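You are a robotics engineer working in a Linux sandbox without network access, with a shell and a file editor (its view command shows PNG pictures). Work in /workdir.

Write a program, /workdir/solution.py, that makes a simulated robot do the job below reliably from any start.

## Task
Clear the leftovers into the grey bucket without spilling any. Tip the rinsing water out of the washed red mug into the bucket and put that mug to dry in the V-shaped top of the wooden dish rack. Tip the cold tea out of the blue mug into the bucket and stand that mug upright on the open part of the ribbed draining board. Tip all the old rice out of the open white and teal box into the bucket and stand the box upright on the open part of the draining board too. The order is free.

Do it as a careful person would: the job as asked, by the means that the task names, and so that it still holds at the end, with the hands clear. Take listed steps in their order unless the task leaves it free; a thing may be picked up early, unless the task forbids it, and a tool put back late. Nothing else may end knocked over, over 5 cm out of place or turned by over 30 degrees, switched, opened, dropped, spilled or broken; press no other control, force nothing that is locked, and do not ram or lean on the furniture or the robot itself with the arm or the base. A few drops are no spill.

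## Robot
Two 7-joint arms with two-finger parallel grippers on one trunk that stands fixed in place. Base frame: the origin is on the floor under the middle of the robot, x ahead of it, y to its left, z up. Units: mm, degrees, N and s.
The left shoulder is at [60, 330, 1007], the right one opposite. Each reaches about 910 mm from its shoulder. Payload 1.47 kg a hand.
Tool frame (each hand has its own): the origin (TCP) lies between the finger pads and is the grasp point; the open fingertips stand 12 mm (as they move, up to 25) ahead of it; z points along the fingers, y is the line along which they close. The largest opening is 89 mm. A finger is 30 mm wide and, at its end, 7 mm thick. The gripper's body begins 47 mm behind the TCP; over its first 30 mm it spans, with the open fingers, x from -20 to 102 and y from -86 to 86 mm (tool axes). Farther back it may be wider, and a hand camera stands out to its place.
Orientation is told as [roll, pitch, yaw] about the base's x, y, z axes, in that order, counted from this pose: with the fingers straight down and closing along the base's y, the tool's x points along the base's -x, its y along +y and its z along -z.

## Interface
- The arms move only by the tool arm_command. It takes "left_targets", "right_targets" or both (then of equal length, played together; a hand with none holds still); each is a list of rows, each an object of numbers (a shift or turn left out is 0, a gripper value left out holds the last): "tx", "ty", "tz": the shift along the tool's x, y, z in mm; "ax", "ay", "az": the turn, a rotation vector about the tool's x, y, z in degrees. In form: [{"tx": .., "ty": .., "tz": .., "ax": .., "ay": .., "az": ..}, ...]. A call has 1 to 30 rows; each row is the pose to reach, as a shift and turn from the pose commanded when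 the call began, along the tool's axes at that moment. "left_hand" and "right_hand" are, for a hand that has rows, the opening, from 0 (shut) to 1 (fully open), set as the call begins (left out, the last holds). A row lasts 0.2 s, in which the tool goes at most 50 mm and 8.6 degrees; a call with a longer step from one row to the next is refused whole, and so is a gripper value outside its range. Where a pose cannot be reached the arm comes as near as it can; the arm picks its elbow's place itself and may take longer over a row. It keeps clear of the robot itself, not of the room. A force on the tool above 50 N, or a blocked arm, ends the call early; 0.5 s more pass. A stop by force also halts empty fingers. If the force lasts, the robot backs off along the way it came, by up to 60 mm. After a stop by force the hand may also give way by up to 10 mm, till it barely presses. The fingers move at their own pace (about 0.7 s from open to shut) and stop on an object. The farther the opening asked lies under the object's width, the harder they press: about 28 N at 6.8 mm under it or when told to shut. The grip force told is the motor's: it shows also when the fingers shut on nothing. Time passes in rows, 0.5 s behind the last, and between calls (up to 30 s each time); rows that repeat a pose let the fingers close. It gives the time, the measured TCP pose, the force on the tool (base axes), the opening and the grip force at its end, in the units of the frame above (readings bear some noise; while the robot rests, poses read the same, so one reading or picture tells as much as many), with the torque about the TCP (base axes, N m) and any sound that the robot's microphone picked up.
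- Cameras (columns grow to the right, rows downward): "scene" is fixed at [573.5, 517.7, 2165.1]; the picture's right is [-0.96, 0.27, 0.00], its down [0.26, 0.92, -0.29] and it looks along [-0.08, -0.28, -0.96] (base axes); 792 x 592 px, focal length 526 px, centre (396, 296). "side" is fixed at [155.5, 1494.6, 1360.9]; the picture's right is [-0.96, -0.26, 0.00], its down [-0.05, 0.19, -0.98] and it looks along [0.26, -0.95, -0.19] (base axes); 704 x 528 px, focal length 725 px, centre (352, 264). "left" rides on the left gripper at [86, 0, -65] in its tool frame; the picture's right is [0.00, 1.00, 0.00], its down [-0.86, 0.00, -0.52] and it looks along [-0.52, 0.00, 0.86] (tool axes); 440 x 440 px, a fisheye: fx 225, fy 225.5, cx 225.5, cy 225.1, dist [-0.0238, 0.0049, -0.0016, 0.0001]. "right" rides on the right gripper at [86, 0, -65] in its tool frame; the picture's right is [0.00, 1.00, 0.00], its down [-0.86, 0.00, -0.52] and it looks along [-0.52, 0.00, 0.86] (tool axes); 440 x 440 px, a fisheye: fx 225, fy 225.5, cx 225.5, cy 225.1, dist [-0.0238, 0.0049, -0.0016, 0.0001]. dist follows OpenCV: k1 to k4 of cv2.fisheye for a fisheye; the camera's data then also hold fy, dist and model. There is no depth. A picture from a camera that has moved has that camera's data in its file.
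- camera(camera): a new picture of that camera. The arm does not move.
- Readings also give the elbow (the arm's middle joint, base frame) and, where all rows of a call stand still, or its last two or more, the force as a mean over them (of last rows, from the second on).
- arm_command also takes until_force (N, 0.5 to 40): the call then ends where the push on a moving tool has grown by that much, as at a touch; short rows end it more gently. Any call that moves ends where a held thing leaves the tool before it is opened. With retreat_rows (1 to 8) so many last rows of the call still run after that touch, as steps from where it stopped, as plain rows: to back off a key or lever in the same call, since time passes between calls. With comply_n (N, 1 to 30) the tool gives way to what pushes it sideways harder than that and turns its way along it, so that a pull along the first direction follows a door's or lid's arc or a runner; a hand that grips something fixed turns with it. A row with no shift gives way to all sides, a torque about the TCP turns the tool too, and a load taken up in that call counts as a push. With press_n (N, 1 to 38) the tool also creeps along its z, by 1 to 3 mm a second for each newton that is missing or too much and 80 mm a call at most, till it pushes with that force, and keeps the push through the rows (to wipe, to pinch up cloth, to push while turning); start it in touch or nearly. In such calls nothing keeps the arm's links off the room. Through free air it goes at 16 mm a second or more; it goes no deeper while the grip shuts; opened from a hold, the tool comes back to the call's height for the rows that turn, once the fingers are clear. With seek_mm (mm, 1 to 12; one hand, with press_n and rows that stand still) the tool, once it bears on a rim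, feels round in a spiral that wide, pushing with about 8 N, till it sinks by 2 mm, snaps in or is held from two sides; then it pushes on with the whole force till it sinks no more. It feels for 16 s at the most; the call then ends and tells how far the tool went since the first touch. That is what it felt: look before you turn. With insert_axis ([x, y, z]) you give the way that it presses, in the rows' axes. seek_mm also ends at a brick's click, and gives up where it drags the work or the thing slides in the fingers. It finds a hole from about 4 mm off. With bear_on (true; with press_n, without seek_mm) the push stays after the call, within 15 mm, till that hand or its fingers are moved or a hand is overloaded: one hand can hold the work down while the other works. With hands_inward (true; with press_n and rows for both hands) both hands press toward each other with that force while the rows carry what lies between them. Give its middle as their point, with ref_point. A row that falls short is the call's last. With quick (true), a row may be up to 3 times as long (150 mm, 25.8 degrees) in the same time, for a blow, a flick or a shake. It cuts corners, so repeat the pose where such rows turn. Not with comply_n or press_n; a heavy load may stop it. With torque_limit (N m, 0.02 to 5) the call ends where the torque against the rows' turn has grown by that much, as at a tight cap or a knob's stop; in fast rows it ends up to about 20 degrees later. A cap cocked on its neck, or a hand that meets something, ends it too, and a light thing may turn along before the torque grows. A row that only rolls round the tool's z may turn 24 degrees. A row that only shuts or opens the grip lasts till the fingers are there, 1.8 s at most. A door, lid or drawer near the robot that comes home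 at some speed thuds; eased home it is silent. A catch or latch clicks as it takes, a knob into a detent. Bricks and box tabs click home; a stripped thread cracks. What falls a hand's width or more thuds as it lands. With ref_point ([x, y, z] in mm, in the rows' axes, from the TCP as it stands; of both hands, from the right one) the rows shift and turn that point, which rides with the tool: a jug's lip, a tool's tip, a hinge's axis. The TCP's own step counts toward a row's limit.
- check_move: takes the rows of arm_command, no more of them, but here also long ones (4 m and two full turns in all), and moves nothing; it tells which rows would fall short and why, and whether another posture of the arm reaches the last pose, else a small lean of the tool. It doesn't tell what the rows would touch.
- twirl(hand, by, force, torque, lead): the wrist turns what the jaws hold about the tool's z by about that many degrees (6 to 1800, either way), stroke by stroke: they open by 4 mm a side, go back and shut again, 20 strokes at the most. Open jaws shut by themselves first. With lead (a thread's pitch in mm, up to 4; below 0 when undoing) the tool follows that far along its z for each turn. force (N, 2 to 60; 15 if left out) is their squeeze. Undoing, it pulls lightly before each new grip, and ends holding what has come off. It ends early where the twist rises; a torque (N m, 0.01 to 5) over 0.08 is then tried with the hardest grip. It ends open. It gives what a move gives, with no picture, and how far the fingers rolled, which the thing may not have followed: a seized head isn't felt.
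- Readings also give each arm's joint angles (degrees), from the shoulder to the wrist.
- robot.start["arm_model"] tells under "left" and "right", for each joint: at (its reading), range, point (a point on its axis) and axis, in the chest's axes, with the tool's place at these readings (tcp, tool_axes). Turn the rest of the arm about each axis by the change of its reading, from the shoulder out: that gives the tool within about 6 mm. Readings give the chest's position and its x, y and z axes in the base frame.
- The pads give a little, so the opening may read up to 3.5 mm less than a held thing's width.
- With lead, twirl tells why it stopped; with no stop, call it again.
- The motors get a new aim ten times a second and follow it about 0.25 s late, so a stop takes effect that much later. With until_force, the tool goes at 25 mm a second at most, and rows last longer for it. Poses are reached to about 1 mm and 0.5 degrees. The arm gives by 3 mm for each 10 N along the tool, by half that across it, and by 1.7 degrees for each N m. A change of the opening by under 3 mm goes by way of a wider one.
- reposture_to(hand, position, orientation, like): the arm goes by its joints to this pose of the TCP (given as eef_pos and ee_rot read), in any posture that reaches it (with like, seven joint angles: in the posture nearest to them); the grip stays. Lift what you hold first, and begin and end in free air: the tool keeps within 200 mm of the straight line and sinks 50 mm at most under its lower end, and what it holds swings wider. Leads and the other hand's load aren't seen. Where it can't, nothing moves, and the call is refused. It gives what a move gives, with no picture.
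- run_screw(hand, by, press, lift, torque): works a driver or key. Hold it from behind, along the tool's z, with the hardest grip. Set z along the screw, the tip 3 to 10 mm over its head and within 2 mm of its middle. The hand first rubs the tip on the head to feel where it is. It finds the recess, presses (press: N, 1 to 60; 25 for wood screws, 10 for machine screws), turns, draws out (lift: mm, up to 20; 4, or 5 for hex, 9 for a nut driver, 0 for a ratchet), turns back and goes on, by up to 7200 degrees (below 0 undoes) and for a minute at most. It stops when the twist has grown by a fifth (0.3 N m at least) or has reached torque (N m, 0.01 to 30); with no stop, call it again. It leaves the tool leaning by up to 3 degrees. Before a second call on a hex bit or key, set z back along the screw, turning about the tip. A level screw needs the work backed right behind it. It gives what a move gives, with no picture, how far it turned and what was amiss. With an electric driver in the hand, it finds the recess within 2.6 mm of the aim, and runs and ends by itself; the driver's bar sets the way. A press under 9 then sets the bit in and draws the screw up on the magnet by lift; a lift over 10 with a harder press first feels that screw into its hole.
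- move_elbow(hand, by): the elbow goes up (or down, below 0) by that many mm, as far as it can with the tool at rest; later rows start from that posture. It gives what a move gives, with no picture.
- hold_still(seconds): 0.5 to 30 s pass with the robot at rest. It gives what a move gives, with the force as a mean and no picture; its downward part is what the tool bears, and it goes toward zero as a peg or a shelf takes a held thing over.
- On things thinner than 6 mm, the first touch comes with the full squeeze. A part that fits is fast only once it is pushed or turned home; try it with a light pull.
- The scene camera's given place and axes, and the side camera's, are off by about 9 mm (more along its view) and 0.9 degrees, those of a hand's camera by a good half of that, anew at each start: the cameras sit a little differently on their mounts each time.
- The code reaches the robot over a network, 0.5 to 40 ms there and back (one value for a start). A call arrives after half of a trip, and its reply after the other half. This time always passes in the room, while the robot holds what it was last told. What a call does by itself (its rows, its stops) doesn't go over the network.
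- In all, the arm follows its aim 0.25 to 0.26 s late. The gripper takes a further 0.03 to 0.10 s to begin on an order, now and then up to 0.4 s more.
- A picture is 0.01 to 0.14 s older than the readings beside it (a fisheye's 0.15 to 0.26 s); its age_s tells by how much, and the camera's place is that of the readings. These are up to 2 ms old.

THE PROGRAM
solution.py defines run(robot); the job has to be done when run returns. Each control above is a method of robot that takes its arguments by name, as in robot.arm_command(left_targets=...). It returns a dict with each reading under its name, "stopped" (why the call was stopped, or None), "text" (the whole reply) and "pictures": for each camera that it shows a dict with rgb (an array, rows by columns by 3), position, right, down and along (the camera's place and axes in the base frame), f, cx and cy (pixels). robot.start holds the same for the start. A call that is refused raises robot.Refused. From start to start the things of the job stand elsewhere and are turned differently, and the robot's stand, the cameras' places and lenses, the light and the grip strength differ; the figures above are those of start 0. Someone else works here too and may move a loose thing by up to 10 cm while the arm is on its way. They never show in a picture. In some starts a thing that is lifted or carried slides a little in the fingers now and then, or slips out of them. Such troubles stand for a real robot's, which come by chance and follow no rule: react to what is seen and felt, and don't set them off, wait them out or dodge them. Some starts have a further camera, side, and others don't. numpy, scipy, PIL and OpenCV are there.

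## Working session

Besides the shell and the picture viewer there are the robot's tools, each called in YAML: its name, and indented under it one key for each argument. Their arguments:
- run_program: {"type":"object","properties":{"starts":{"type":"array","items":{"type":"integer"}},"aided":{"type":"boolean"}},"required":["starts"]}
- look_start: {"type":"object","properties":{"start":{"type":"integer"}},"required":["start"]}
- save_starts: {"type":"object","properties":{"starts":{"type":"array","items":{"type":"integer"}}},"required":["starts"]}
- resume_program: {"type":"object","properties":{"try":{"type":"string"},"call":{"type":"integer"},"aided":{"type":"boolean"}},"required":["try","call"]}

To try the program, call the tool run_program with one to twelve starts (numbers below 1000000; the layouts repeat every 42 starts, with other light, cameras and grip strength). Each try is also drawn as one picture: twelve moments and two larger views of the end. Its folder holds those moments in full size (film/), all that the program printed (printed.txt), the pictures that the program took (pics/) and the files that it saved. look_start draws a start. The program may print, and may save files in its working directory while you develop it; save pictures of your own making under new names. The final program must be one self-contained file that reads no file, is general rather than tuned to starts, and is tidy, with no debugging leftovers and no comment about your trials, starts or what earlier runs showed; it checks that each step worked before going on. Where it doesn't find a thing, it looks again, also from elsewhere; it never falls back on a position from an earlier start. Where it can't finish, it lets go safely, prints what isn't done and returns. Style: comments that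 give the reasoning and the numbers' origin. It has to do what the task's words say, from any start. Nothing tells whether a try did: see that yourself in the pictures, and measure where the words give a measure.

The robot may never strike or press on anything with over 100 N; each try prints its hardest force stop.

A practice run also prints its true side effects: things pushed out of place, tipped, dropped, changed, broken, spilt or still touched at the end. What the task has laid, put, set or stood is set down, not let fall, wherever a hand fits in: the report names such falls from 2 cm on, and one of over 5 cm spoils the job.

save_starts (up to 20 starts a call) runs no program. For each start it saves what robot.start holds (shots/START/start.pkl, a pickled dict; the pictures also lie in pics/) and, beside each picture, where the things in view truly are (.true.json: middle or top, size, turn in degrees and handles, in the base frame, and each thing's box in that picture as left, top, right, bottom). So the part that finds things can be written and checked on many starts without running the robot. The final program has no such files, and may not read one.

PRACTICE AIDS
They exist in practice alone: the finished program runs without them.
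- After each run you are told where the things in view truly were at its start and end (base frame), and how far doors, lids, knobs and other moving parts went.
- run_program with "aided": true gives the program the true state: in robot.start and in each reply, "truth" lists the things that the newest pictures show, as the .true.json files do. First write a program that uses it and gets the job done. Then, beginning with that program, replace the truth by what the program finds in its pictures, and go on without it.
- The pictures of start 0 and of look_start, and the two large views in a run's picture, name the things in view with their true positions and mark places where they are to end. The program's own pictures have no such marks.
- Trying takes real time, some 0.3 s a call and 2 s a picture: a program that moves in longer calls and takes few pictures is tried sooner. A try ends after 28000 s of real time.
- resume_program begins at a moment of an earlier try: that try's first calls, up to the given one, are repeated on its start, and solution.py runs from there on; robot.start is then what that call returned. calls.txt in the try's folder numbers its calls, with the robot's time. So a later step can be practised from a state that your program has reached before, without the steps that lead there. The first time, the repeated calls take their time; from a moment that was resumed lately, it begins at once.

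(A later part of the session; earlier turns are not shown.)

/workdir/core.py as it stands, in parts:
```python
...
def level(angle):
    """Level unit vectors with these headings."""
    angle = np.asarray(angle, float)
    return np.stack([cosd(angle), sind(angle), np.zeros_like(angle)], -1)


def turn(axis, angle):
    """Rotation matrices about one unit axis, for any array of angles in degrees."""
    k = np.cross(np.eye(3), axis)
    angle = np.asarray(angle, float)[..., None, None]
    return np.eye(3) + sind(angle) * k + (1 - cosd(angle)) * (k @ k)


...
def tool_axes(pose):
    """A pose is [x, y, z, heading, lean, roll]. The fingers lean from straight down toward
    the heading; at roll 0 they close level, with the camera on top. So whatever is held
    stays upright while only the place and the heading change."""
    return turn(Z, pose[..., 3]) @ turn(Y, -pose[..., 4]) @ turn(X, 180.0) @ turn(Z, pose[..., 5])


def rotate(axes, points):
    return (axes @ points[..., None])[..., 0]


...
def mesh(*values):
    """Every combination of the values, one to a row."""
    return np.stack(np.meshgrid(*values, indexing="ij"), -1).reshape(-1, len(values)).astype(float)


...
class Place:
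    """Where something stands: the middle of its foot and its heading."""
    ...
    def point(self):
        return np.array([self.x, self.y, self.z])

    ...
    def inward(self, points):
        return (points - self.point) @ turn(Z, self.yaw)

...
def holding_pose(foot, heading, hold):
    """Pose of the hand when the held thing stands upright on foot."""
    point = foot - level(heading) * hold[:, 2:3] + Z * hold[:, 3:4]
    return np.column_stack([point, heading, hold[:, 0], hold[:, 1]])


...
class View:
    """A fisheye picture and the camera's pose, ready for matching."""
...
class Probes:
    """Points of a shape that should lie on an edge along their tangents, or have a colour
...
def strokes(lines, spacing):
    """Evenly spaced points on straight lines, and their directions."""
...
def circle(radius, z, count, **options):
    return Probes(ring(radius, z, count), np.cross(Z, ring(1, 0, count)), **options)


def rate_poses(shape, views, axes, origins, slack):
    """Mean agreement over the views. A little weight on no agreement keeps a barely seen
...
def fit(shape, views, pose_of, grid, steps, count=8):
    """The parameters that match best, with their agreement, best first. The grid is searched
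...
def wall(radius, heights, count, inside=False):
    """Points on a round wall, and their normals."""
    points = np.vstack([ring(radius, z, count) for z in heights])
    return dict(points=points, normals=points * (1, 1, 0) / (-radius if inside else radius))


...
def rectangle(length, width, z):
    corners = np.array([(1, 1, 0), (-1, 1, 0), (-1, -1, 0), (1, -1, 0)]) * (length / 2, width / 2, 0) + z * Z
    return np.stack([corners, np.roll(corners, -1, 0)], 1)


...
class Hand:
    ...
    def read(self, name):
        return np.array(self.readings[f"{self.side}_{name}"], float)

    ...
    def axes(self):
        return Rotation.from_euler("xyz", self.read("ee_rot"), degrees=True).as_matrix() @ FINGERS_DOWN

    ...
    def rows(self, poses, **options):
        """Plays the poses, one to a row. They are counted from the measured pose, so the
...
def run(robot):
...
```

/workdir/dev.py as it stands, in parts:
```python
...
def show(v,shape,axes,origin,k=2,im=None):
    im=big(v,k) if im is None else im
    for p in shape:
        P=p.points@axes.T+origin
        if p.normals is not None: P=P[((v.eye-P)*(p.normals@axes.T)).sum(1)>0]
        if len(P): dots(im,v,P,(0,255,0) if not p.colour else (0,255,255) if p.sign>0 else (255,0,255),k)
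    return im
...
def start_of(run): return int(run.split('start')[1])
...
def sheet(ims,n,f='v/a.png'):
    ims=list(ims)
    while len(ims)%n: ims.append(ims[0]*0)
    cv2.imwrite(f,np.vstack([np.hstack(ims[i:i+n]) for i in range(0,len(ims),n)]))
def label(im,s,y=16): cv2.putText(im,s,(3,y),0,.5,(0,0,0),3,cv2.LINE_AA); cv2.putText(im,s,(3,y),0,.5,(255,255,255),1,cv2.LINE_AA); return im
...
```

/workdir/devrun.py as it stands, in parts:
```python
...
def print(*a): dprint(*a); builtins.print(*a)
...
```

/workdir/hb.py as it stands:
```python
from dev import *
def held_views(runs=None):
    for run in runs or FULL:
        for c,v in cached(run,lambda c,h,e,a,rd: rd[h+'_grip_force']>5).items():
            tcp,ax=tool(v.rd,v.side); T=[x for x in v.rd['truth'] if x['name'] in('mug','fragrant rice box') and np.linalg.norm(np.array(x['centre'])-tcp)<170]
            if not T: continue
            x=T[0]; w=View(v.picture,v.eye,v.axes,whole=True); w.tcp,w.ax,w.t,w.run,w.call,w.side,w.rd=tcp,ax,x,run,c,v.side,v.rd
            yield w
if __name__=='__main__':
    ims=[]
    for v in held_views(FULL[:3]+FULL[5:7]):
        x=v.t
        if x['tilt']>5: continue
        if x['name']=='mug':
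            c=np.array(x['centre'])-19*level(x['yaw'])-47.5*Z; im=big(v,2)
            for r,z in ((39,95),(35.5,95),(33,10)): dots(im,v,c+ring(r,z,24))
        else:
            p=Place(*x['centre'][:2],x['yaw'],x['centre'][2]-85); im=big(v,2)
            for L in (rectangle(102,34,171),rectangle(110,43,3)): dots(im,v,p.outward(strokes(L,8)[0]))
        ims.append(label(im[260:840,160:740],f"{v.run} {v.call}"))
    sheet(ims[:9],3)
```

View /workdir/v/a.png

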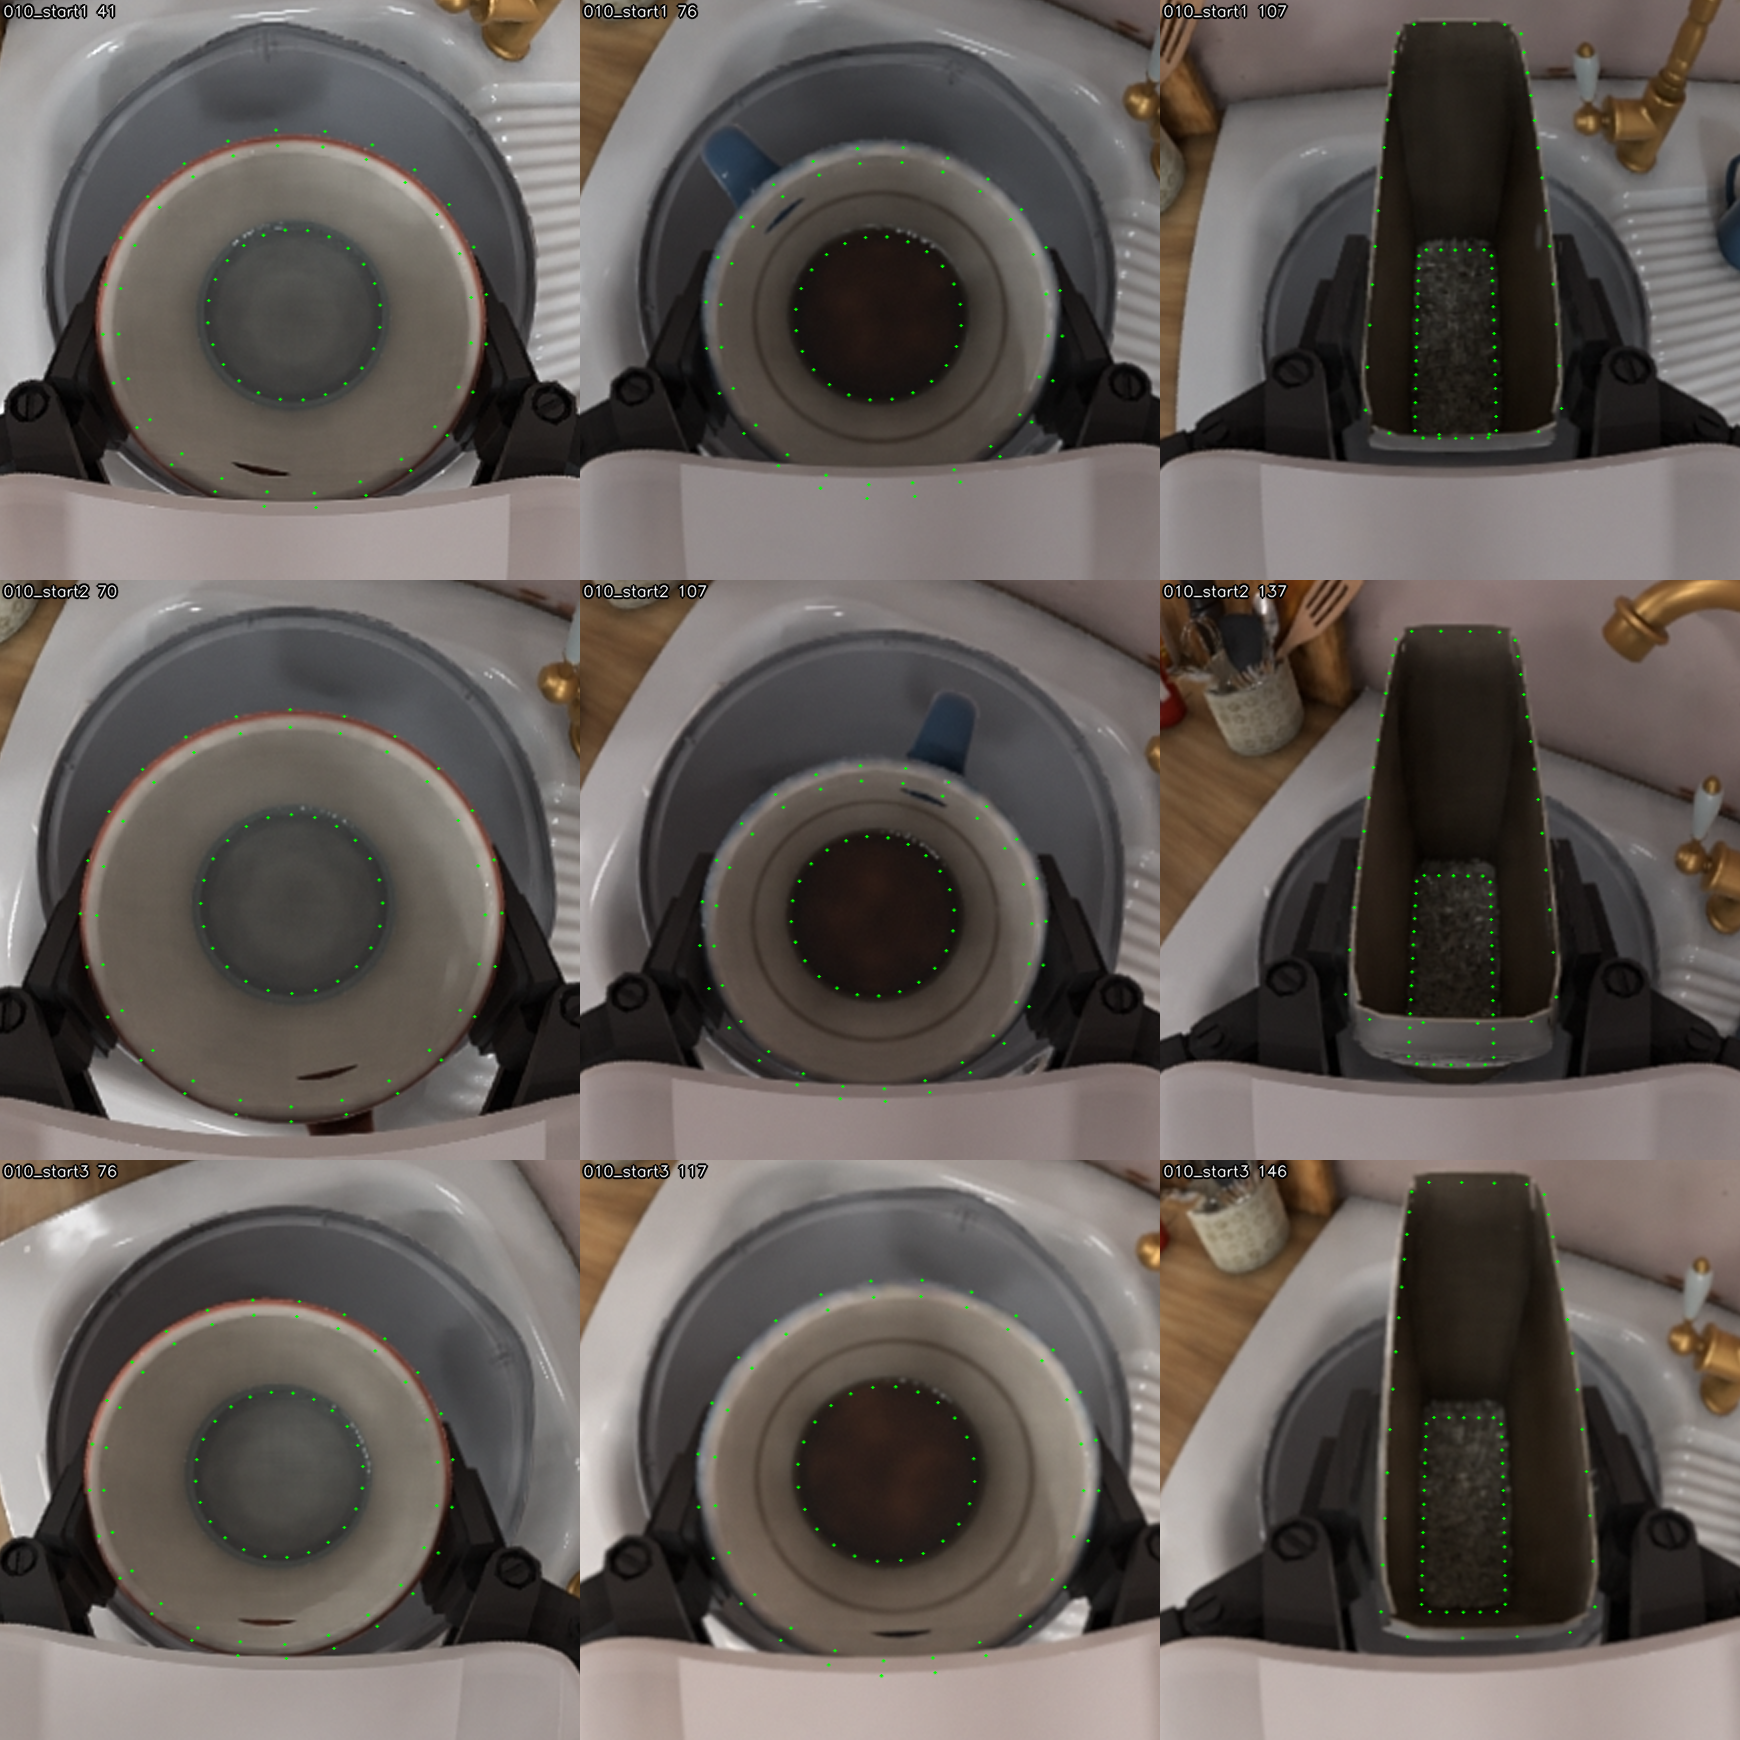

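```bash
cd /workdir; cat t1.out; cat > x3.py <<'E'
from hb import *
import sys,time
def inside_shape(is_mug):
    if is_mug:
        return [circle(38.5,94,48,weight=2),circle(36,95,36),circle(33.5,14,24,weight=1)]
    def ribs(z0,z1,top): return [((a*55,b*21,z0),(a*top[0],b*top[1],z1)) for a in(1,) for b in (1,-1)]
    return [Probes(*strokes(rectangle(102,34,171),4),weight=2),Probes(*strokes([((x,-16,171),(x,16,171)) for x in(-51,51)],4)),
            Probes(*strokes(rectangle(109,42,10),8),weight=.7)]
def measure(is_mug,view,tcp,axes,hold):
    def pose_of(rows):
        holds=np.tile(hold,(len(rows),1)); holds[:,[2,3,0]]=rows[:,:3]
        pose=holding_pose(np.zeros(3),np.zeros(len(rows)),holds)
        A=axes@tool_axes(pose).transpose(0,2,1)
        return A, tcp-rotate(A,pose[:,:3])+rows[:,3:]*axes[:,1]
    grid=mesh(hold[2]+np.arange(-24,25,3),hold[3]+np.arange(-21,49,3),hold[0]+np.arange(-48,49,4),[0])
    return (*fit(inside_shape(is_mug),[view],pose_of,grid,(3,3,4,1.5)),pose_of)
if __name__=='__main__':
  ims=[]
  for v in held_views():
    x=v.t; is_mug=x['name']=='mug'
    log=[l for l in open(f'runs/{v.run}/dev.txt') if ' plan ' in l and int(l.split()[0])<v.call][-1]; hold=np.array(log[log.index('[')+1:log.index(']')].split(),float)
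    if hold[1]: continue
    if sys.argv[1]=='mask': v.usable=View(v.picture,v.eye,v.axes).usable
    else: v.usable[int(v.picture['cy'])+118:]=0
    v.field=v.field*v.usable
    t0=time.time(); P,S,pose_of=measure(is_mug,v,v.tcp,v.ax,hold); A,o=pose_of(P[:1])
    c=o[0]+A[0]@((19*level(hold[4])+47.5*Z) if is_mug else 85*Z); e=(c-x['centre'])@v.ax; tilt=np.degrees(np.arccos(A[0,2,2]))
    other=[s for p,s in zip(P,S) if np.abs(p-P[0]).max()>6]
    print(v.run[4:],v.call,x['name'][-3:],P[0]-np.r_[hold[[2,3,0]],0],f'{S[0]:.2f} 2nd {max(other+[0]):.2f} err',e,f'tilt {tilt:.0f} vs',x['tilt'],f'{time.time()-t0:.1f}s')
E
python3 x3.py whole
```

```text
Traceback (most recent call last):
  File "/workdir/x3.py", line 21, in <module>
    log=[l for l in open(f'runs/{v.run}/dev.txt') if ' plan ' in l and int(l.split()[0])<v.call][-1]; hold=np.array(log[log.index('[')+1:log.index(']')].split(),float)
                    ~~~~^^^^^^^^^^^^^^^^^^^^^^^^^
FileNotFoundError: [Errno 2] No such file or directory: 'runs/010_start1/dev.txt'
```

```bash
cd /workdir; ls runs/010_start1; for s in 1 2 3; do grep -E '^[0-9]+ t[0-9]+ ' runs/010_start$s/printed.txt > runs/010_start$s/dev.txt; done; python3 x3.py whole; cat t1.out
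```

```text
calls.txt
film
film.png
log.pkl
pics
printed.txt
solution.py
start1 41 mug [-2.1 -2.5 -3.   0.3] 0.46 2nd 0.42 err [-0.1 -0.5 -1. ] tilt 3 vs 1 1.2s
start1 50 mug [-1.7 -1.4 -2.   0.3] 0.53 2nd 0.40 err [-0.6  0.4 -0.4] tilt 88 vs 89 2.2s
start1 76 mug [ 0.  -2.1  0.   0. ] 0.50 2nd 0.38 err [ 2.  -1.1 -1.5] tilt 0 vs 1 1.8s
start1 107 box [-2.   2.  -0.7 -0.3] 0.48 2nd 0.00 err [ 0.2 -0.1  1.2] tilt 0 vs 1 2.4s
start2 70 mug [-0.9 -1.1 -1.7  0.2] 0.43 2nd 0.40 err [ 0.3 -0.1 -1. ] tilt 2 vs 0 1.2s
start2 79 mug [-0.5  0.  -1.2  0. ] 0.46 2nd 0.40 err [-0.3 -1.  -0.4] tilt 89 vs 90 0.9s
start2 107 mug [-0.7  2.8  0.8 -0.3] 0.48 2nd 0.39 err [ 2.1 -1.7  0.1] tilt 1 vs 1 0.8s
start2 137 box [-0.1  2.3 -1.5 -0.1] 0.47 2nd 0.00 err [1.1 0.4 4.1] tilt 1 vs 0 2.0s
start3 76 mug [ 1.5 -1.1 -0.5  0.6] 0.45 2nd 0.42 err [ 2.  -0.5 -1.2] tilt 0 vs 1 2.1s
start3 85 mug [ 1.3  1.1 -2.5  0.2] 0.50 2nd 0.41 err [-0.6  0.3 -0.7] tilt 87 vs 88 2.3s
start3 117 mug [-0.3 -3.5 -1.8 -0.2] 0.47 2nd 0.37 err [ 0.7 -0.2 -1.6] tilt 2 vs 1 1.7s
start3 146 box [-1.4  3.   2.6  0.1] 0.49 2nd 0.00 err [ 1.9 -0.2  2.4] tilt 3 vs 1 2.0s
start0 165 mug [-0.7 -2.1 -1.2  0.2] 0.51 2nd 0.44 err [ 1.2  0.8 -1.9] tilt 1 vs 0 0.9s
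start0 197 box [ 2.4 13.9  0.5 -0.1] 0.47 2nd 0.46 err [ 0.8 -0.2  5.9] tilt 1 vs 1 1.2s
start10 71 mug [-1.1 -1.9 -1.8 -0.4] 0.43 2nd 0.41 err [ 1.  -0.1 -1.7] tilt 2 vs 1 1.0s
start10 80 mug [-0.2  0.5 -1.   0. ] 0.48 2nd 0.40 err [0.2 0.3 0.2] tilt 89 vs 90 1.2s
start10 105 mug [-1.3 -1.8 -0.2  0.1] 0.45 2nd 0.38 err [ 1.  -0.2 -2.5] tilt 0 vs 0 1.1s
start10 135 box [-0.1  1.5 -0.8  0.3] 0.51 2nd 0.00 err [0.1 0.7 3.4] tilt 1 vs 0 1.2s
start11 65 mug [-2.5 -1.9 -2.3 -0.3] 0.45 2nd 0.44 err [ 0.8  0.2 -1. ] tilt 2 vs 1 1.7s
start11 74 mug [-2.8  1.6 -1.8  0. ] 0.50 2nd 0.40 err [-0.3 -0.1 -0.4] tilt 88 vs 89 1.0s
start11 105 mug [ 0.2 -0.8 -0.7  0.1] 0.48 2nd 0.38 err [ 0.7 -0.8 -2.2] tilt 0 vs 0 1.1s
start11 149 box [ 23.6 -14.   42.    0. ] 0.28 2nd 0.28 err [40.1 21.4 37.7] tilt 43 vs 39 1.8s
start12 65 mug [ 0.5 -0.1 -1.8  0.1] 0.47 2nd 0.43 err [-0.2  0.6 -1.1] tilt 2 vs 1 0.9s
start12 74 mug [ 0.7  0.1 -1.5  0.1] 0.53 2nd 0.43 err [-0.3 -0.1 -1. ] tilt 88 vs 89 1.0s
start12 98 mug [-0.6 -2.7  0.2  0.1] 0.53 2nd 0.42 err [ 2.7 -0.3 -0.4] tilt 0 vs 0 1.1s
start4 67 mug [-1.3 -1.3 -2.1  0.5] 0.46 2nd 0.42 err [ 0.1  0.5 -0.8] tilt 2 vs 1 1.2s
start4 76 mug [-0.9 -0.  -1.2  0.5] 0.51 2nd 0.43 err [-0.3  0.6 -0.2] tilt 89 vs 90 1.1s
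start4 104 mug [-0.1 -2.   0.8  0.2] 0.50 2nd 0.42 err [ 3.   0.5 -1. ] tilt 1 vs 0 1.0s
start4 141 box [ 1.5 -1.1  2.5  0.7] 0.46 2nd 0.00 err [0.5 0.7 1.6] tilt 2 vs 0 0.9s
start5 109 mug [-0.6  4.6  0.3 -0.1] 0.50 2nd 0.39 err [ 1.5 -1.6 -0.6] tilt 0 vs 1 2.0s
start5 144 box [-0.5 11.1 -0.8 -0.4] 0.44 2nd 0.00 err [ 1.1 -0.4  4.9] tilt 1 vs 1 2.5s
start6 70 mug [-0.6 -3.8 21.9 -0.2] 0.45 2nd 0.44 err [  3.7  -0.2 -13. ] tilt 22 vs 0 2.0s
start6 80 mug [-2.2  0.9 -0.5  0. ] 0.46 2nd 0.38 err [-0.3 -0.  -0.5] tilt 89 vs 90 2.7s
start6 108 mug [ 1.5 -3.   1.   0.1] 0.54 2nd 0.44 err [ 1.8 -0.5 -0.6] tilt 1 vs 0 1.4s
start6 140 box [ 2.2 -1.7  4.8 -0.6] 0.49 2nd 0.48 err [-0.5 -0.3 -0.4] tilt 5 vs 0 1.4s
start7 68 mug [-0.  -5.8 25.1  0.3] 0.42 2nd 0.40 err [  2.6  -0.6 -15.8] tilt 25 vs 1 1.5s
start7 77 mug [ -4.  -10.   45.5  -0.5] 0.41 2nd 0.35 err [ -5.1   0.7 -47.1] tilt 136 vs 59 1.7s
start7 103 mug [-0.8 -2.  -1.2  0.3] 0.46 2nd 0.38 err [ 1.4  1.2 -2.7] tilt 1 vs 0 1.3s
start7 136 box [-0.  -0.5  1.9  0.2] 0.46 2nd 0.37 err [-1.   0.2  0.5] tilt 2 vs 0 1.5s
start8 140 mug [-0.9 -1.3 -1.   0.4] 0.51 2nd 0.42 err [ 0.4 -0.2 -2.7] tilt 1 vs 0 2.5s
start8 171 box [ 2.6 -2.1  3.4  0.8] 0.38 2nd 0.32 err [1.4 0.6 1.5] tilt 3 vs 0 1.6s
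start9 42 mug [-0.2 -5.2 21.3  0.1] 0.46 2nd 0.45 err [  2.1   1.1 -13. ] tilt 21 vs 0 2.4s
start9 52 mug [-0.2 -0.  -0.7  0.2] 0.48 2nd 0.40 err [ 0.5  0.5 -0.1] tilt 89 vs 90 2.1s
start9 82 mug [-1.3 -1.8 -1.2 -0.3] 0.47 2nd 0.37 err [ 1.2 -0.8 -2.1] tilt 1 vs 1 1.3s
start9 114 box [-0.3  0.5 -1.4 -0.2] 0.47 2nd 0.00 err [1.8 0.1 3.3] tilt 1 vs 1 1.3s
```

```bash
cd /workdir; cat > x1.py <<'E'
from x3 import *
ims=[]
for v in held_views(['011_start6','011_start7','011_start9','011_start11']):
    if (start_of(v.run),v.call) in ((6,70),(7,68),(7,77),(9,42),(11,149),(6,80)):
        ims.append(label(big(v,2)[200:840,120:760],f"{v.run} {v.call}"))
sheet(ims,3)
E
python3 x1.py; cat t1.out
```

```text
(no output)
```

View /workdir/v/a.png

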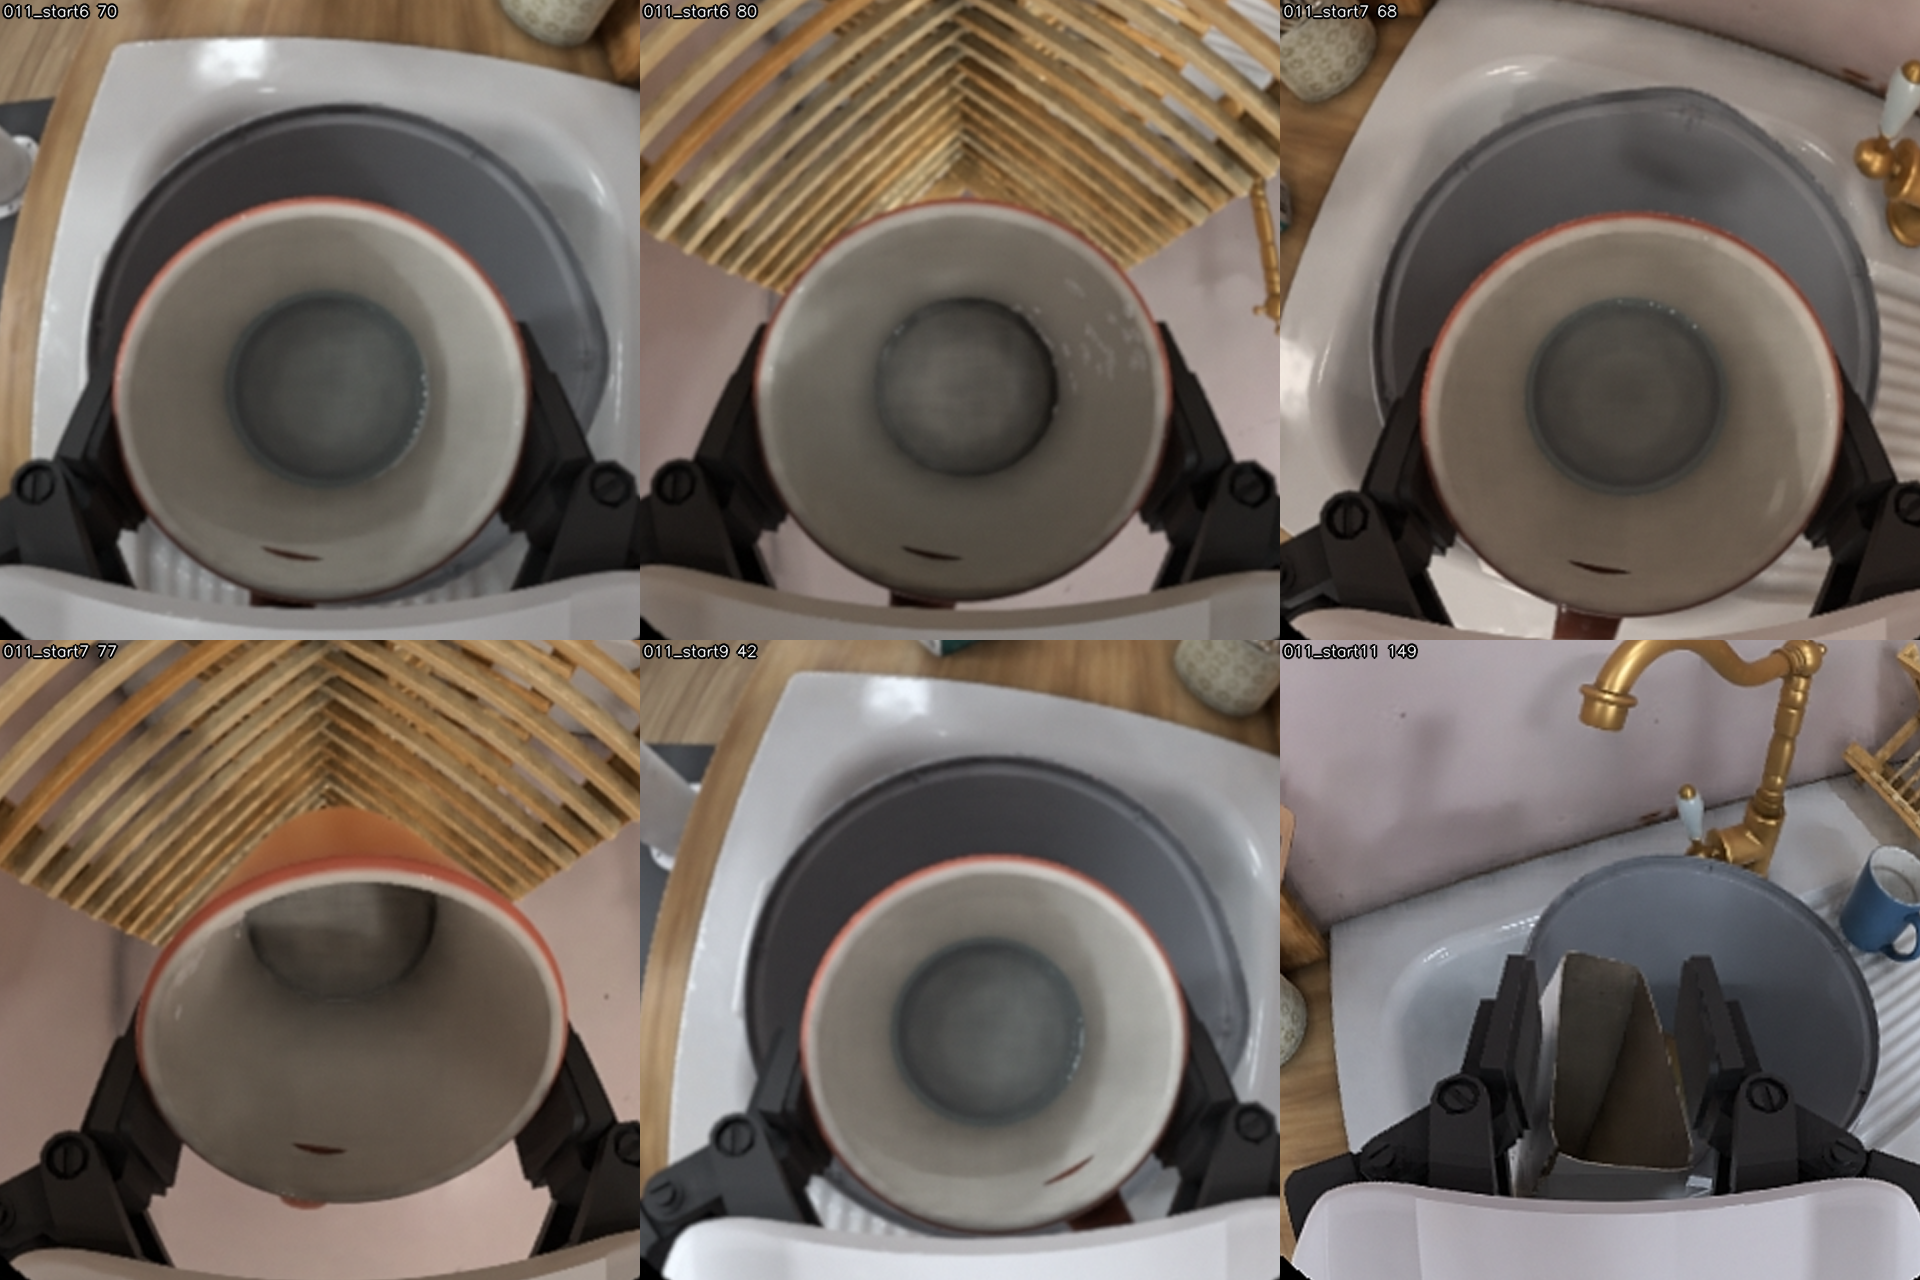

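```bash
cd /workdir; cat > x3.py <<'E'
from hb import *
import sys,time
SC=float(sys.argv[1]) if len(sys.argv)>1 else 2
def field(rgb,k):
    smooth = cv2.GaussianBlur(np.sqrt(rgb.astype(np.float32)), (0, 0), 0.8*k)
    gradient = k*(np.gradient(smooth, axis=1) + 1j * np.gradient(smooth, axis=0))
    return (gradient ** 2).sum(-1) / ((np.abs(gradient) ** 2).sum(-1) + 0.35)
def inside_shape(is_mug,colour):
    if is_mug:
        return [circle(38.5,94,48,weight=2),circle(34,16,24,weight=2),Probes(**wall(39,(30,60),12),colour=colour,weight=3)]
    return [Probes(*strokes(rectangle(102,34,171),4),weight=2),Probes(*strokes([((x,-16,171),(x,16,171)) for x in(-51,51)],4)),
            Probes(*strokes(rectangle(109,42,10),8),weight=.7)]
def measure(shape,view,tcp,axes,hold):
    def pose_of(rows):
        holds=np.tile(hold,(len(rows),1)); holds[:,[2,3,0]]=rows[:,:3]
        pose=holding_pose(np.zeros(3),np.zeros(len(rows)),holds)
        A=axes@tool_axes(pose).transpose(0,2,1)
        return A, tcp-rotate(A,pose[:,:3])+rows[:,3:]*axes[:,1]
    grid=mesh(hold[2]+np.arange(-24,25,3),hold[3]+np.arange(-21,49,3),hold[0]+np.arange(-48,49,4),[0])
    return (*fit(shape,[view],pose_of,grid,(3,3,4,1.5)),pose_of)
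if __name__=='__main__':
  R={}
  for v in held_views():
    x=v.t; is_mug=x['name']=='mug'
    log=[l for l in open(f'runs/{v.run}/dev.txt') if ' plan ' in l and int(l.split()[0])<v.call][-1]; hold=np.array(log[log.index('[')+1:log.index(']')].split(),float)
    if hold[1]: continue
    v.usable[int(v.picture['cy'])+118:]=0
    v.field=field(np.asarray(v.picture['rgb']),SC)*v.usable
    t0=time.time(); P,S,pose_of=measure(inside_shape(is_mug,'red' if v.side=='right' else 'blue'),v,v.tcp,v.ax,hold); A,o=pose_of(P[:1])
    c=o[0]+A[0]@((19*level(hold[4])+47.5*Z) if is_mug else 85*Z); e=(c-x['centre'])@v.ax; tilt=np.degrees(np.arccos(A[0,2,2]))
    other=max([s for p,s in zip(P,S) if np.abs(p-P[0]).max()>8]+[0])
    if np.abs(e).max()>6 or abs(tilt-x['tilt'])>5 or S[0]-other<.03: print(v.run[4:],v.call,x['name'][-3:],P[0]-np.r_[hold[[2,3,0]],0],f'{S[0]:.2f} 2nd {other:.2f} err',e,f'tilt {tilt:.0f} vs',x['tilt'],f'{time.time()-t0:.1f}s')
    else: R.setdefault((x['name'][-3:],v.side,x['tilt']>45),[]).append((S[0],S[0]-other,*e,tilt-x['tilt']))
  np.set_printoptions(precision=2)
  for k,r in R.items(): print(k,len(r),'mean',np.mean(r,0),'min',np.min(r,0)[:2],'maxabs',np.abs(r).max(0)[2:])
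E
python3 x3.py 2.5; cat t1.out
```

```text
start0 197 box [ 6.2 16.4  2.  -0.1] 0.56 2nd 0.00 err [-1.3 -0.2  9.2] tilt 2 vs 1 1.5s
start10 135 box [3.4 3.2 0.2 0.3] 0.61 2nd 0.00 err [-0.7  0.7  6.7] tilt 0 vs 0 2.1s
start11 149 box [  7.1 -14.6  43.   -4. ] 0.43 2nd 0.43 err [46.5 17.4 21.8] tilt 44 vs 39 1.5s
start5 144 box [-0.2 12.7 -1.4 -0.4] 0.56 2nd 0.00 err [ 0.4 -0.3  6.3] tilt 1 vs 1 1.5s
start7 77 mug [  3.5   2.6 -22.8   0.5] 0.37 2nd 0.32 err [-6.8  1.6 -5.5] tilt 67 vs 59 1.1s
start8 171 box [-13.9  -0.4   2.8   1.1] 0.45 2nd 0.44 err [ -6.7   1.  -12.3] tilt 3 vs 0 1.3s
('mug', 'right', False) 10 mean [ 0.54  0.3   0.64 -0.09 -1.06  0.23] min [0.52 0.09] maxabs [1.85 1.18 2.2  1.2 ]
('mug', 'right', True) 9 mean [ 0.55  0.41 -0.39  0.04 -0.14 -0.66] min [0.5  0.11] maxabs [1.   1.15 0.7  1.06]
('mug', 'left', False) 13 mean [ 0.63  0.49  0.66 -0.28 -0.12  0.41] min [0.59 0.14] maxabs [2.13 1.56 2.25 1.1 ]
('box', 'left', False) 7 mean [0.58 0.58 0.36 0.33 3.9  0.96] min [0.57 0.57] maxabs [2.22 0.99 5.49 2.44]
```

```bash
cd /workdir; cat > x4.py <<'E'
from x3 import *
V=[]
for v in held_views():
    x=v.t
    if x['name']=='mug' or x['tilt']>5: continue
    log=[l for l in open(f'runs/{v.run}/dev.txt') if ' plan ' in l and int(l.split()[0])<v.call][-1]; v.hold=np.array(log[log.index('[')+1:log.index(']')].split(),float)
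    if v.hold[1]: continue
    v.usable[int(v.picture['cy'])+118:]=0; v.field=field(np.asarray(v.picture['rgb']),2.5)*v.usable; V.append(v)
def shp(L,W,zb,wb,wc):
    S=[Probes(*strokes(rectangle(L,W,171),4),weight=2),Probes(*strokes([((x,-16,171),(x,16,171)) for x in(-L/2,L/2)],4))]
    if wb: S.append(Probes(*strokes(rectangle(109,42,zb),8),weight=wb))
    if wc: S.append(Probes(*strokes([((54.5,y,20),(54.5,y,135)) for y in(-21,21)],8),weight=wc))
    return S
for a in [(102,34,10,.7,0),(104,35,10,.7,0),(104,35,10,0,0),(104,35,10,.7,1),(105,36,10,.7,1),(102,35,10,.7,1),(104,34,20,1,1)]:
    R=[]
    for v in V:
        P,S,pose_of=measure(shp(*a),v,v.tcp,v.ax,v.hold); A,o=pose_of(P[:1]); e=o[0]+A[0]@(85*Z)-v.t['centre']; h=v.ax[:,2]*(1,1,0); h/=np.linalg.norm(h)
        R.append((S[0],e@h,e[2],np.degrees(np.arcsin(A[0,:,2]@h))))
    R=np.array(R); np.set_printoptions(precision=2); print(a,R.mean(0),R.std(0),np.abs(R).max(0)[1:],flush=True)
E
python3 x4.py; cat t1.out
```

```text
(102, 34, 10, 0.7, 0) [ 0.57  2.74 -2.02  0.53] [0.04 5.53 1.71 1.54] [13.99  5.5   2.56]
(104, 35, 10, 0.7, 0) [ 0.57  4.59 -4.11  0.3 ] [0.04 5.73 1.97 1.48] [12.69  7.98  2.32]
(104, 35, 10, 0, 0) [ 0.63  5.19 -4.45  0.18] [0.04 5.91 1.74 2.26] [12.36  7.74  3.8 ]
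(104, 35, 10, 0.7, 1) [ 0.5   4.61 -4.15  0.1 ] [0.04 5.86 1.83 1.54] [12.69  7.8   2.32]
(105, 36, 10, 0.7, 1) [ 0.5   6.49 -5.95 -0.14] [0.04 5.83 2.25 2.05] [12.61 10.    4.94]
(102, 35, 10, 0.7, 1) [ 0.5   4.9  -3.57 -0.02] [0.04 5.36 2.03 1.58] [11.15  7.2   3.52]
(104, 34, 20, 1, 1) [ 0.49  1.54 -2.03  1.43] [0.04 5.87 2.03 1.58] [16.33  5.81  5.28]
```

```bash
cd /workdir; sed -i 's/^for a in \[.*$/for a in [(101,33,10,.7,0),(102,33,10,.7,0),(101,34,10,.7,0)]:/' x4.py; cat >> x4.py <<'E'
ims=[]
for v in V:
    if start_of(v.run) in (8,0,10):
        P,S,pose_of=measure(shp(102,34,10,.7,0),v,v.tcp,v.ax,v.hold); A,o=pose_of(P[:1]); ims.append(label(show(v,shp(102,34,10,.7,0),A[0],o[0])[200:800,200:700],v.run))
sheet(ims,3)
E
python3 x4.py; cat o1.txt o2.txt | wc -l
```

```text
(101, 33, 10, 0.7, 0) [ 0.57  1.76 -0.68  0.31] [0.05 6.22 1.55 1.74] [16.89  3.91  3.8 ]
(102, 33, 10, 0.7, 0) [ 0.57  1.4  -0.69  0.09] [0.05 5.55 1.11 1.3 ] [14.82  2.56  2.96]
(101, 34, 10, 0.7, 0) [ 0.57  3.47 -2.12  0.3 ] [0.04 5.38 1.6  1.64] [12.42  5.14  3.48]
26
```

View /workdir/v/a.png

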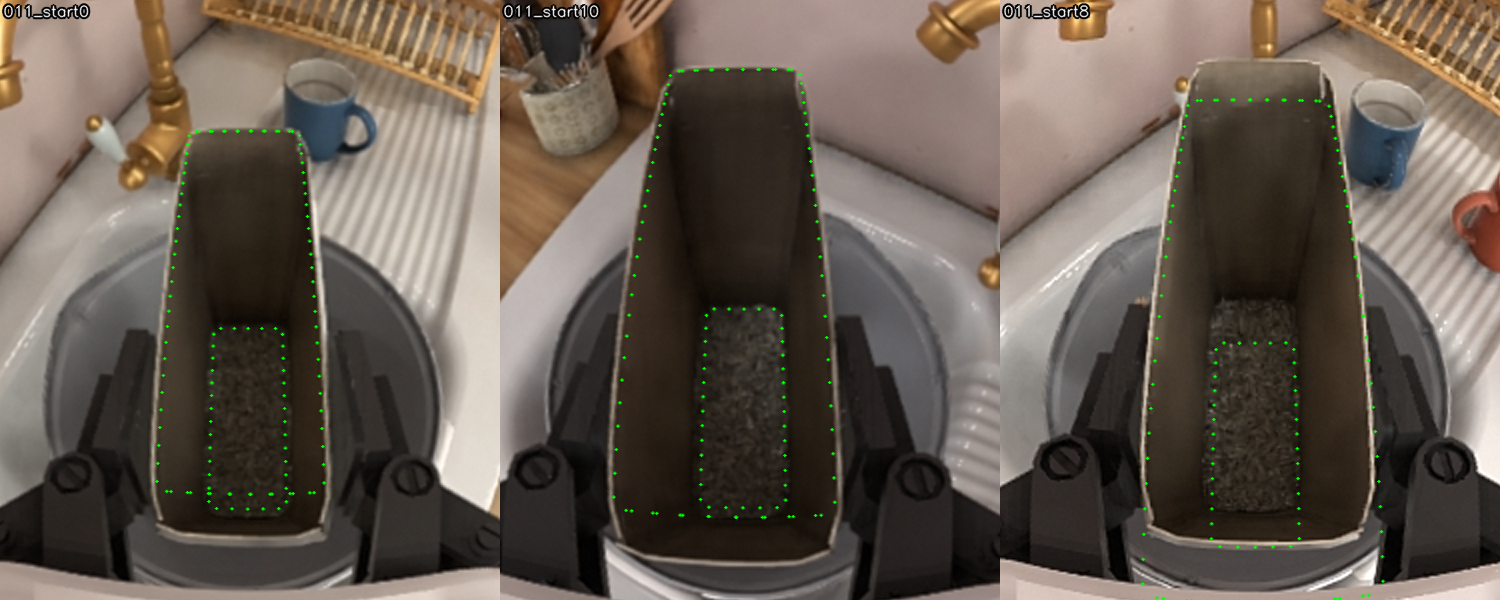

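```bash
cd /workdir; python3 - <<'E'
s=open('x4.py').read(); s=s[:s.index('def shp')]
s+='''
np.set_printoptions(precision=1)
for v in V:
    x=v.t; p=Place(*x['centre'][:2],x['yaw'],x['centre'][2]-85); e=p.inward(v.eye); out=f"{v.run} eye {e}"
    A=turn(Z,p.yaw)[None]
    for sg in (1,-1):
        xs=np.arange(42,66,.5); sc=[rate_poses([Probes(*strokes([((sg*a,-10,170),(sg*a,10,170))],2))],[v],A,p.point[None],0)[0] for a in xs]
        sc=np.array(sc); pk=[i for i in range(1,len(xs)-1) if sc[i]>=max(sc[i-1],sc[i+1]) and sc[i]>.3]
        out+=f" | {'near' if sg*e[0]>0 else 'far '} {sg:+d} {xs[pk]}"
    for xx in (0,):
        ys=np.arange(-26,26,.25); sc=np.array([rate_poses([Probes(*strokes([((-30,a,170),(30,a,170))],2))],[v],A,p.point[None],0)[0] for a in ys]); pk=[i for i in range(1,len(ys)-1) if sc[i]>=max(sc[i-1],sc[i+1]) and sc[i]>.4]
        out+=f" | y {ys[pk]}"
    print(out)
'''
open('x5.py','w').write(s)
E
python3 x5.py; cat t1.out
```

```text
010_start1 eye [-50.1   2.1 250.5] | far  +1 [53.] | near -1 [] | y [-16.8  16.8]
010_start2 eye [ 59.2   0.3 244. ] | near +1 [] | far  -1 [56.] | y [-16.2  17. ]
010_start3 eye [ 43.   -6.  244.2] | near +1 [] | far  -1 [57.] | y [-19.  -17.2  16. ]
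011_start0 eye [ 40.1   2.7 261.2] | near +1 [] | far  -1 [47.5 55. ] | y [-17.8 -16.5  16.5  18.8]
011_start10 eye [ 40.7   4.3 238.3] | near +1 [] | far  -1 [53.5] | y [-16.2  17. ]
011_start4 eye [ 44.9  -1.5 240.3] | near +1 [] | far  -1 [54.5] | y [-17.8 -16.2  17. ]
011_start5 eye [ 47.8  -1.1 262.3] | near +1 [] | far  -1 [55.] | y [-16.8  16.2]
011_start6 eye [-43.4  -0.  253. ] | far  +1 [53.] | near -1 [] | y [-16.5  16.8]
011_start7 eye [-32.    2.1 234. ] | far  +1 [51.5] | near -1 [] | y [-18.  -16.8  16.2]
011_start8 eye [ 44.4   0.5 239.1] | near +1 [] | far  -1 [46.  55.5] | y [-16.  18.]
011_start9 eye [ 43.7  -1.8 240.7] | near +1 [] | far  -1 [56.] | y [-17.2  16.8]
```

```bash
cd /workdir; python3 - <<'E'
s=open('x4.py').read(); s=s[:s.index('ims=[]')].replace("[(101,33,10,.7,0),(102,33,10,.7,0),(101,34,10,.7,0)]","[(109,33.5,10,.7,0),(107,33.5,10,.7,0),(107,34,14,.7,0),(109,33.5,14,1.2,0)]").replace(",2.5)*v.usable",",SC)*v.usable")
open('x4.py','w').write(s)
E
python3 x4.py 2.5; python3 x4.py 1.8; cat t1.out
```

```text
(109, 33.5, 10, 0.7, 0) [ 0.56 -0.58 -1.94  0.51] [0.05 6.04 1.43 2.15] [18.74  4.16  4.28]
(107, 33.5, 10, 0.7, 0) [ 0.57  0.08 -1.77  0.93] [0.05 5.8  1.62 1.99] [17.16  4.77  4.24]
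(107, 34, 14, 0.7, 0) [ 0.57  3.08 -3.01  0.37] [0.05 1.95 1.62 1.41] [6.76 6.32 4.  ]
(109, 33.5, 14, 1.2, 0) [ 0.54  1.11 -2.02  0.25] [0.05 2.09 1.34 1.82] [5.33 4.01 4.32]
(109, 33.5, 10, 0.7, 0) [ 0.53 -0.43 -1.04  1.44] [0.04 1.89 1.05 1.89] [2.73 3.02 4.6 ]
(107, 33.5, 10, 0.7, 0) [ 0.53  0.58 -0.82  0.44] [0.04 1.83 0.96 1.75] [4.33 2.21 3.8 ]
(107, 34, 14, 0.7, 0) [ 0.54  2.24 -2.16  0.54] [0.04 2.06 0.99 1.57] [5.93 3.9  4.52]
(109, 33.5, 14, 1.2, 0) [ 0.5  -0.21 -0.94  0.14] [0.04 1.61 0.82 1.5 ] [2.98 2.65 3.4 ]
 0 K[352. 460.] | re-red -0.84 l20 r0 | red -0.08 l46 t180 | blu 0.40 l46 t180 | ric 0.01 l62 t180 30s
 1 K[252. 360.] | red -0.12 l46 t170 | blu -0.21 l46 t220 | re-ric -0.01 l0 r0 | ric -0.06 l62 t0 37s
 2 K[302. 360.] | re-red -0.59 l0 r0 | red -0.07 l46 t180 | blu 0.04 l46 t15 | ric -0.53 l70 t180 37s
 3 K[252. 360.] | re-red -0.52 l20 r0 | red -0.07 l46 t180 | blu 0.27 l46 t180 | ric -0.24 l62 t180 51s
 4 K[252. 460.] | re-red -0.76 l0 r0 | red -0.08 l46 t180 | blu 0.36 l46 t15 | ric -0.06 l70 t180 50s
 5 K[352. 460.] | re-red -1.40 l0 r-90 | red -0.08 l46 t180 | blu 0.28 l46 t30 | ric 0.02 l78 t180 46s
 6 K[302. 410.] | re-red -0.59 l0 r0 | red -0.06 l46 t180 | blu 0.32 l46 t15 | ric -0.02 l78 t0 36s
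 7 K[302. 410.] | FAIL red mug | blu 0.04 l46 t160 | ric -0.37 l70 t0 21s
 8 K[302. 410.] | re-red -0.57 l20 r0 | red -0.07 l46 t180 | blu 0.36 l46 t200 | ric -0.28 l62 t180 59s
 9 K[252. 460.] | red -0.19 l46 t210 | ric -0.26 l62 t180 | blu 0.41 l46 t180 13s
10 K[302. 410.] | re-red -0.82 l0 r0 | red -0.08 l46 t180 | blu 0.40 l46 t180 | ric -0.20 l70 t180 33s
11 K[252. 410.] | re-red -1.70 l0 r-90 | red -0.11 l46 t180 | blu 0.41 l46 t180 | ric -0.45 l70 t0 41s
12 K[302. 410.] | re-red -1.29 l0 r0 | red -0.08 l46 t180 | blu -0.02 l46 t15 | re-ric -0.14 l10 r0 | ric -0.00 l62 t180 62s
13 K[302. 410.] | re-red -0.56 l0 r0 | red -0.07 l46 t180 | blu 0.28 l46 t30 | ric -0.01 l62 t180 35s
14 K[302. 410.] | re-red -0.88 l0 r0 | red -0.23 l46 t180 | blu 0.05 l46 t180 | ric -0.40 l78 t180 19s
15 K[252. 460.] | red -0.33 l46 t220 | blu 0.40 l46 t180 | re-ric -0.25 l10 r0 | ric -0.02 l62 t0 30s
16 K[252. 410.] | red -0.13 l46 t180 | blu 0.27 l46 t-15 | ric -0.26 l70 t0 10s
17 K[302. 460.] | re-red -0.52 l20 r0 | red -0.08 l46 t180 | blu 0.41 l46 t0 | re-ric -0.56 l10 r0 | ric 0.05 l78 t180 62s
18 K[252. 460.] | re-red -0.61 l36 r0 | red -0.08 l46 t180 | blu 0.19 l46 t160 | ric 0.02 l78 t0 54s
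19 K[352. 460.] | red -0.14 l46 t160 | blu 0.37 l46 t-15 | ric 0.05 l78 t0 17s
20 K[252. 410.] | re-red -0.74 l0 r0 | red -0.09 l46 t180 | blu 0.30 l46 t15 | ric -0.28 l62 t180 38s
21 K[302. 460.] | red -0.05 l46 t180 | blu -0.34 l46 t160 | ric -0.06 l62 t0 16s
22 K[252. 410.] | re-red -0.53 l0 r0 | red -0.07 l46 t180 | blu 0.04 l46 t140 | ric -0.45 l62 t180 59s
23 K[252. 460.] | re-red -1.27 l0 r0 | red -0.09 l46 t180 | blu 0.39 l46 t180 | ric -0.01 l78 t0 32s
24 K[252. 410.] | red -0.13 l46 t200 | blu 0.40 l46 t180 | ric -0.01 l62 t180 17s
25 K[302. 360.] | red -0.06 l46 t180 | blu 0.09 l46 t220 | ric -0.41 l70 t180 15s
26 K[352. 410.] | re-red -0.56 l0 r0 | red -0.08 l46 t180 | blu 0.17 l46 t200 | ric -0.18 l78 t0 51s
27 K[302. 460.] | re-red -0.52 l0 r0 | red -0.07 l46 t180 | blu 0.38 l46 t180 | ric -0.24 l62 t0 35s
28 K[252. 460.] | red -0.09 l46 t190 | ric -0.43 l62 t180 | blu 0.20 l46 t180 9s
29 K[302. 411.] | re-red -0.57 l0 r0 | red -0.07 l46 t180 | blu -0.23 l46 t180 | ric -0.17 l78 t0 36s
30 K[302. 460.] | re-red -0.59 l0 r0 | red -0.08 l46 t180 | blu -0.01 l46 t180 | ric -0.14 l62 t0 34s
31 K[352. 460.] | re-red -0.60 l0 r0 | red -0.07 l46 t180 | blu 0.36 l46 t200 | ric -0.00 l62 t0 37s
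```

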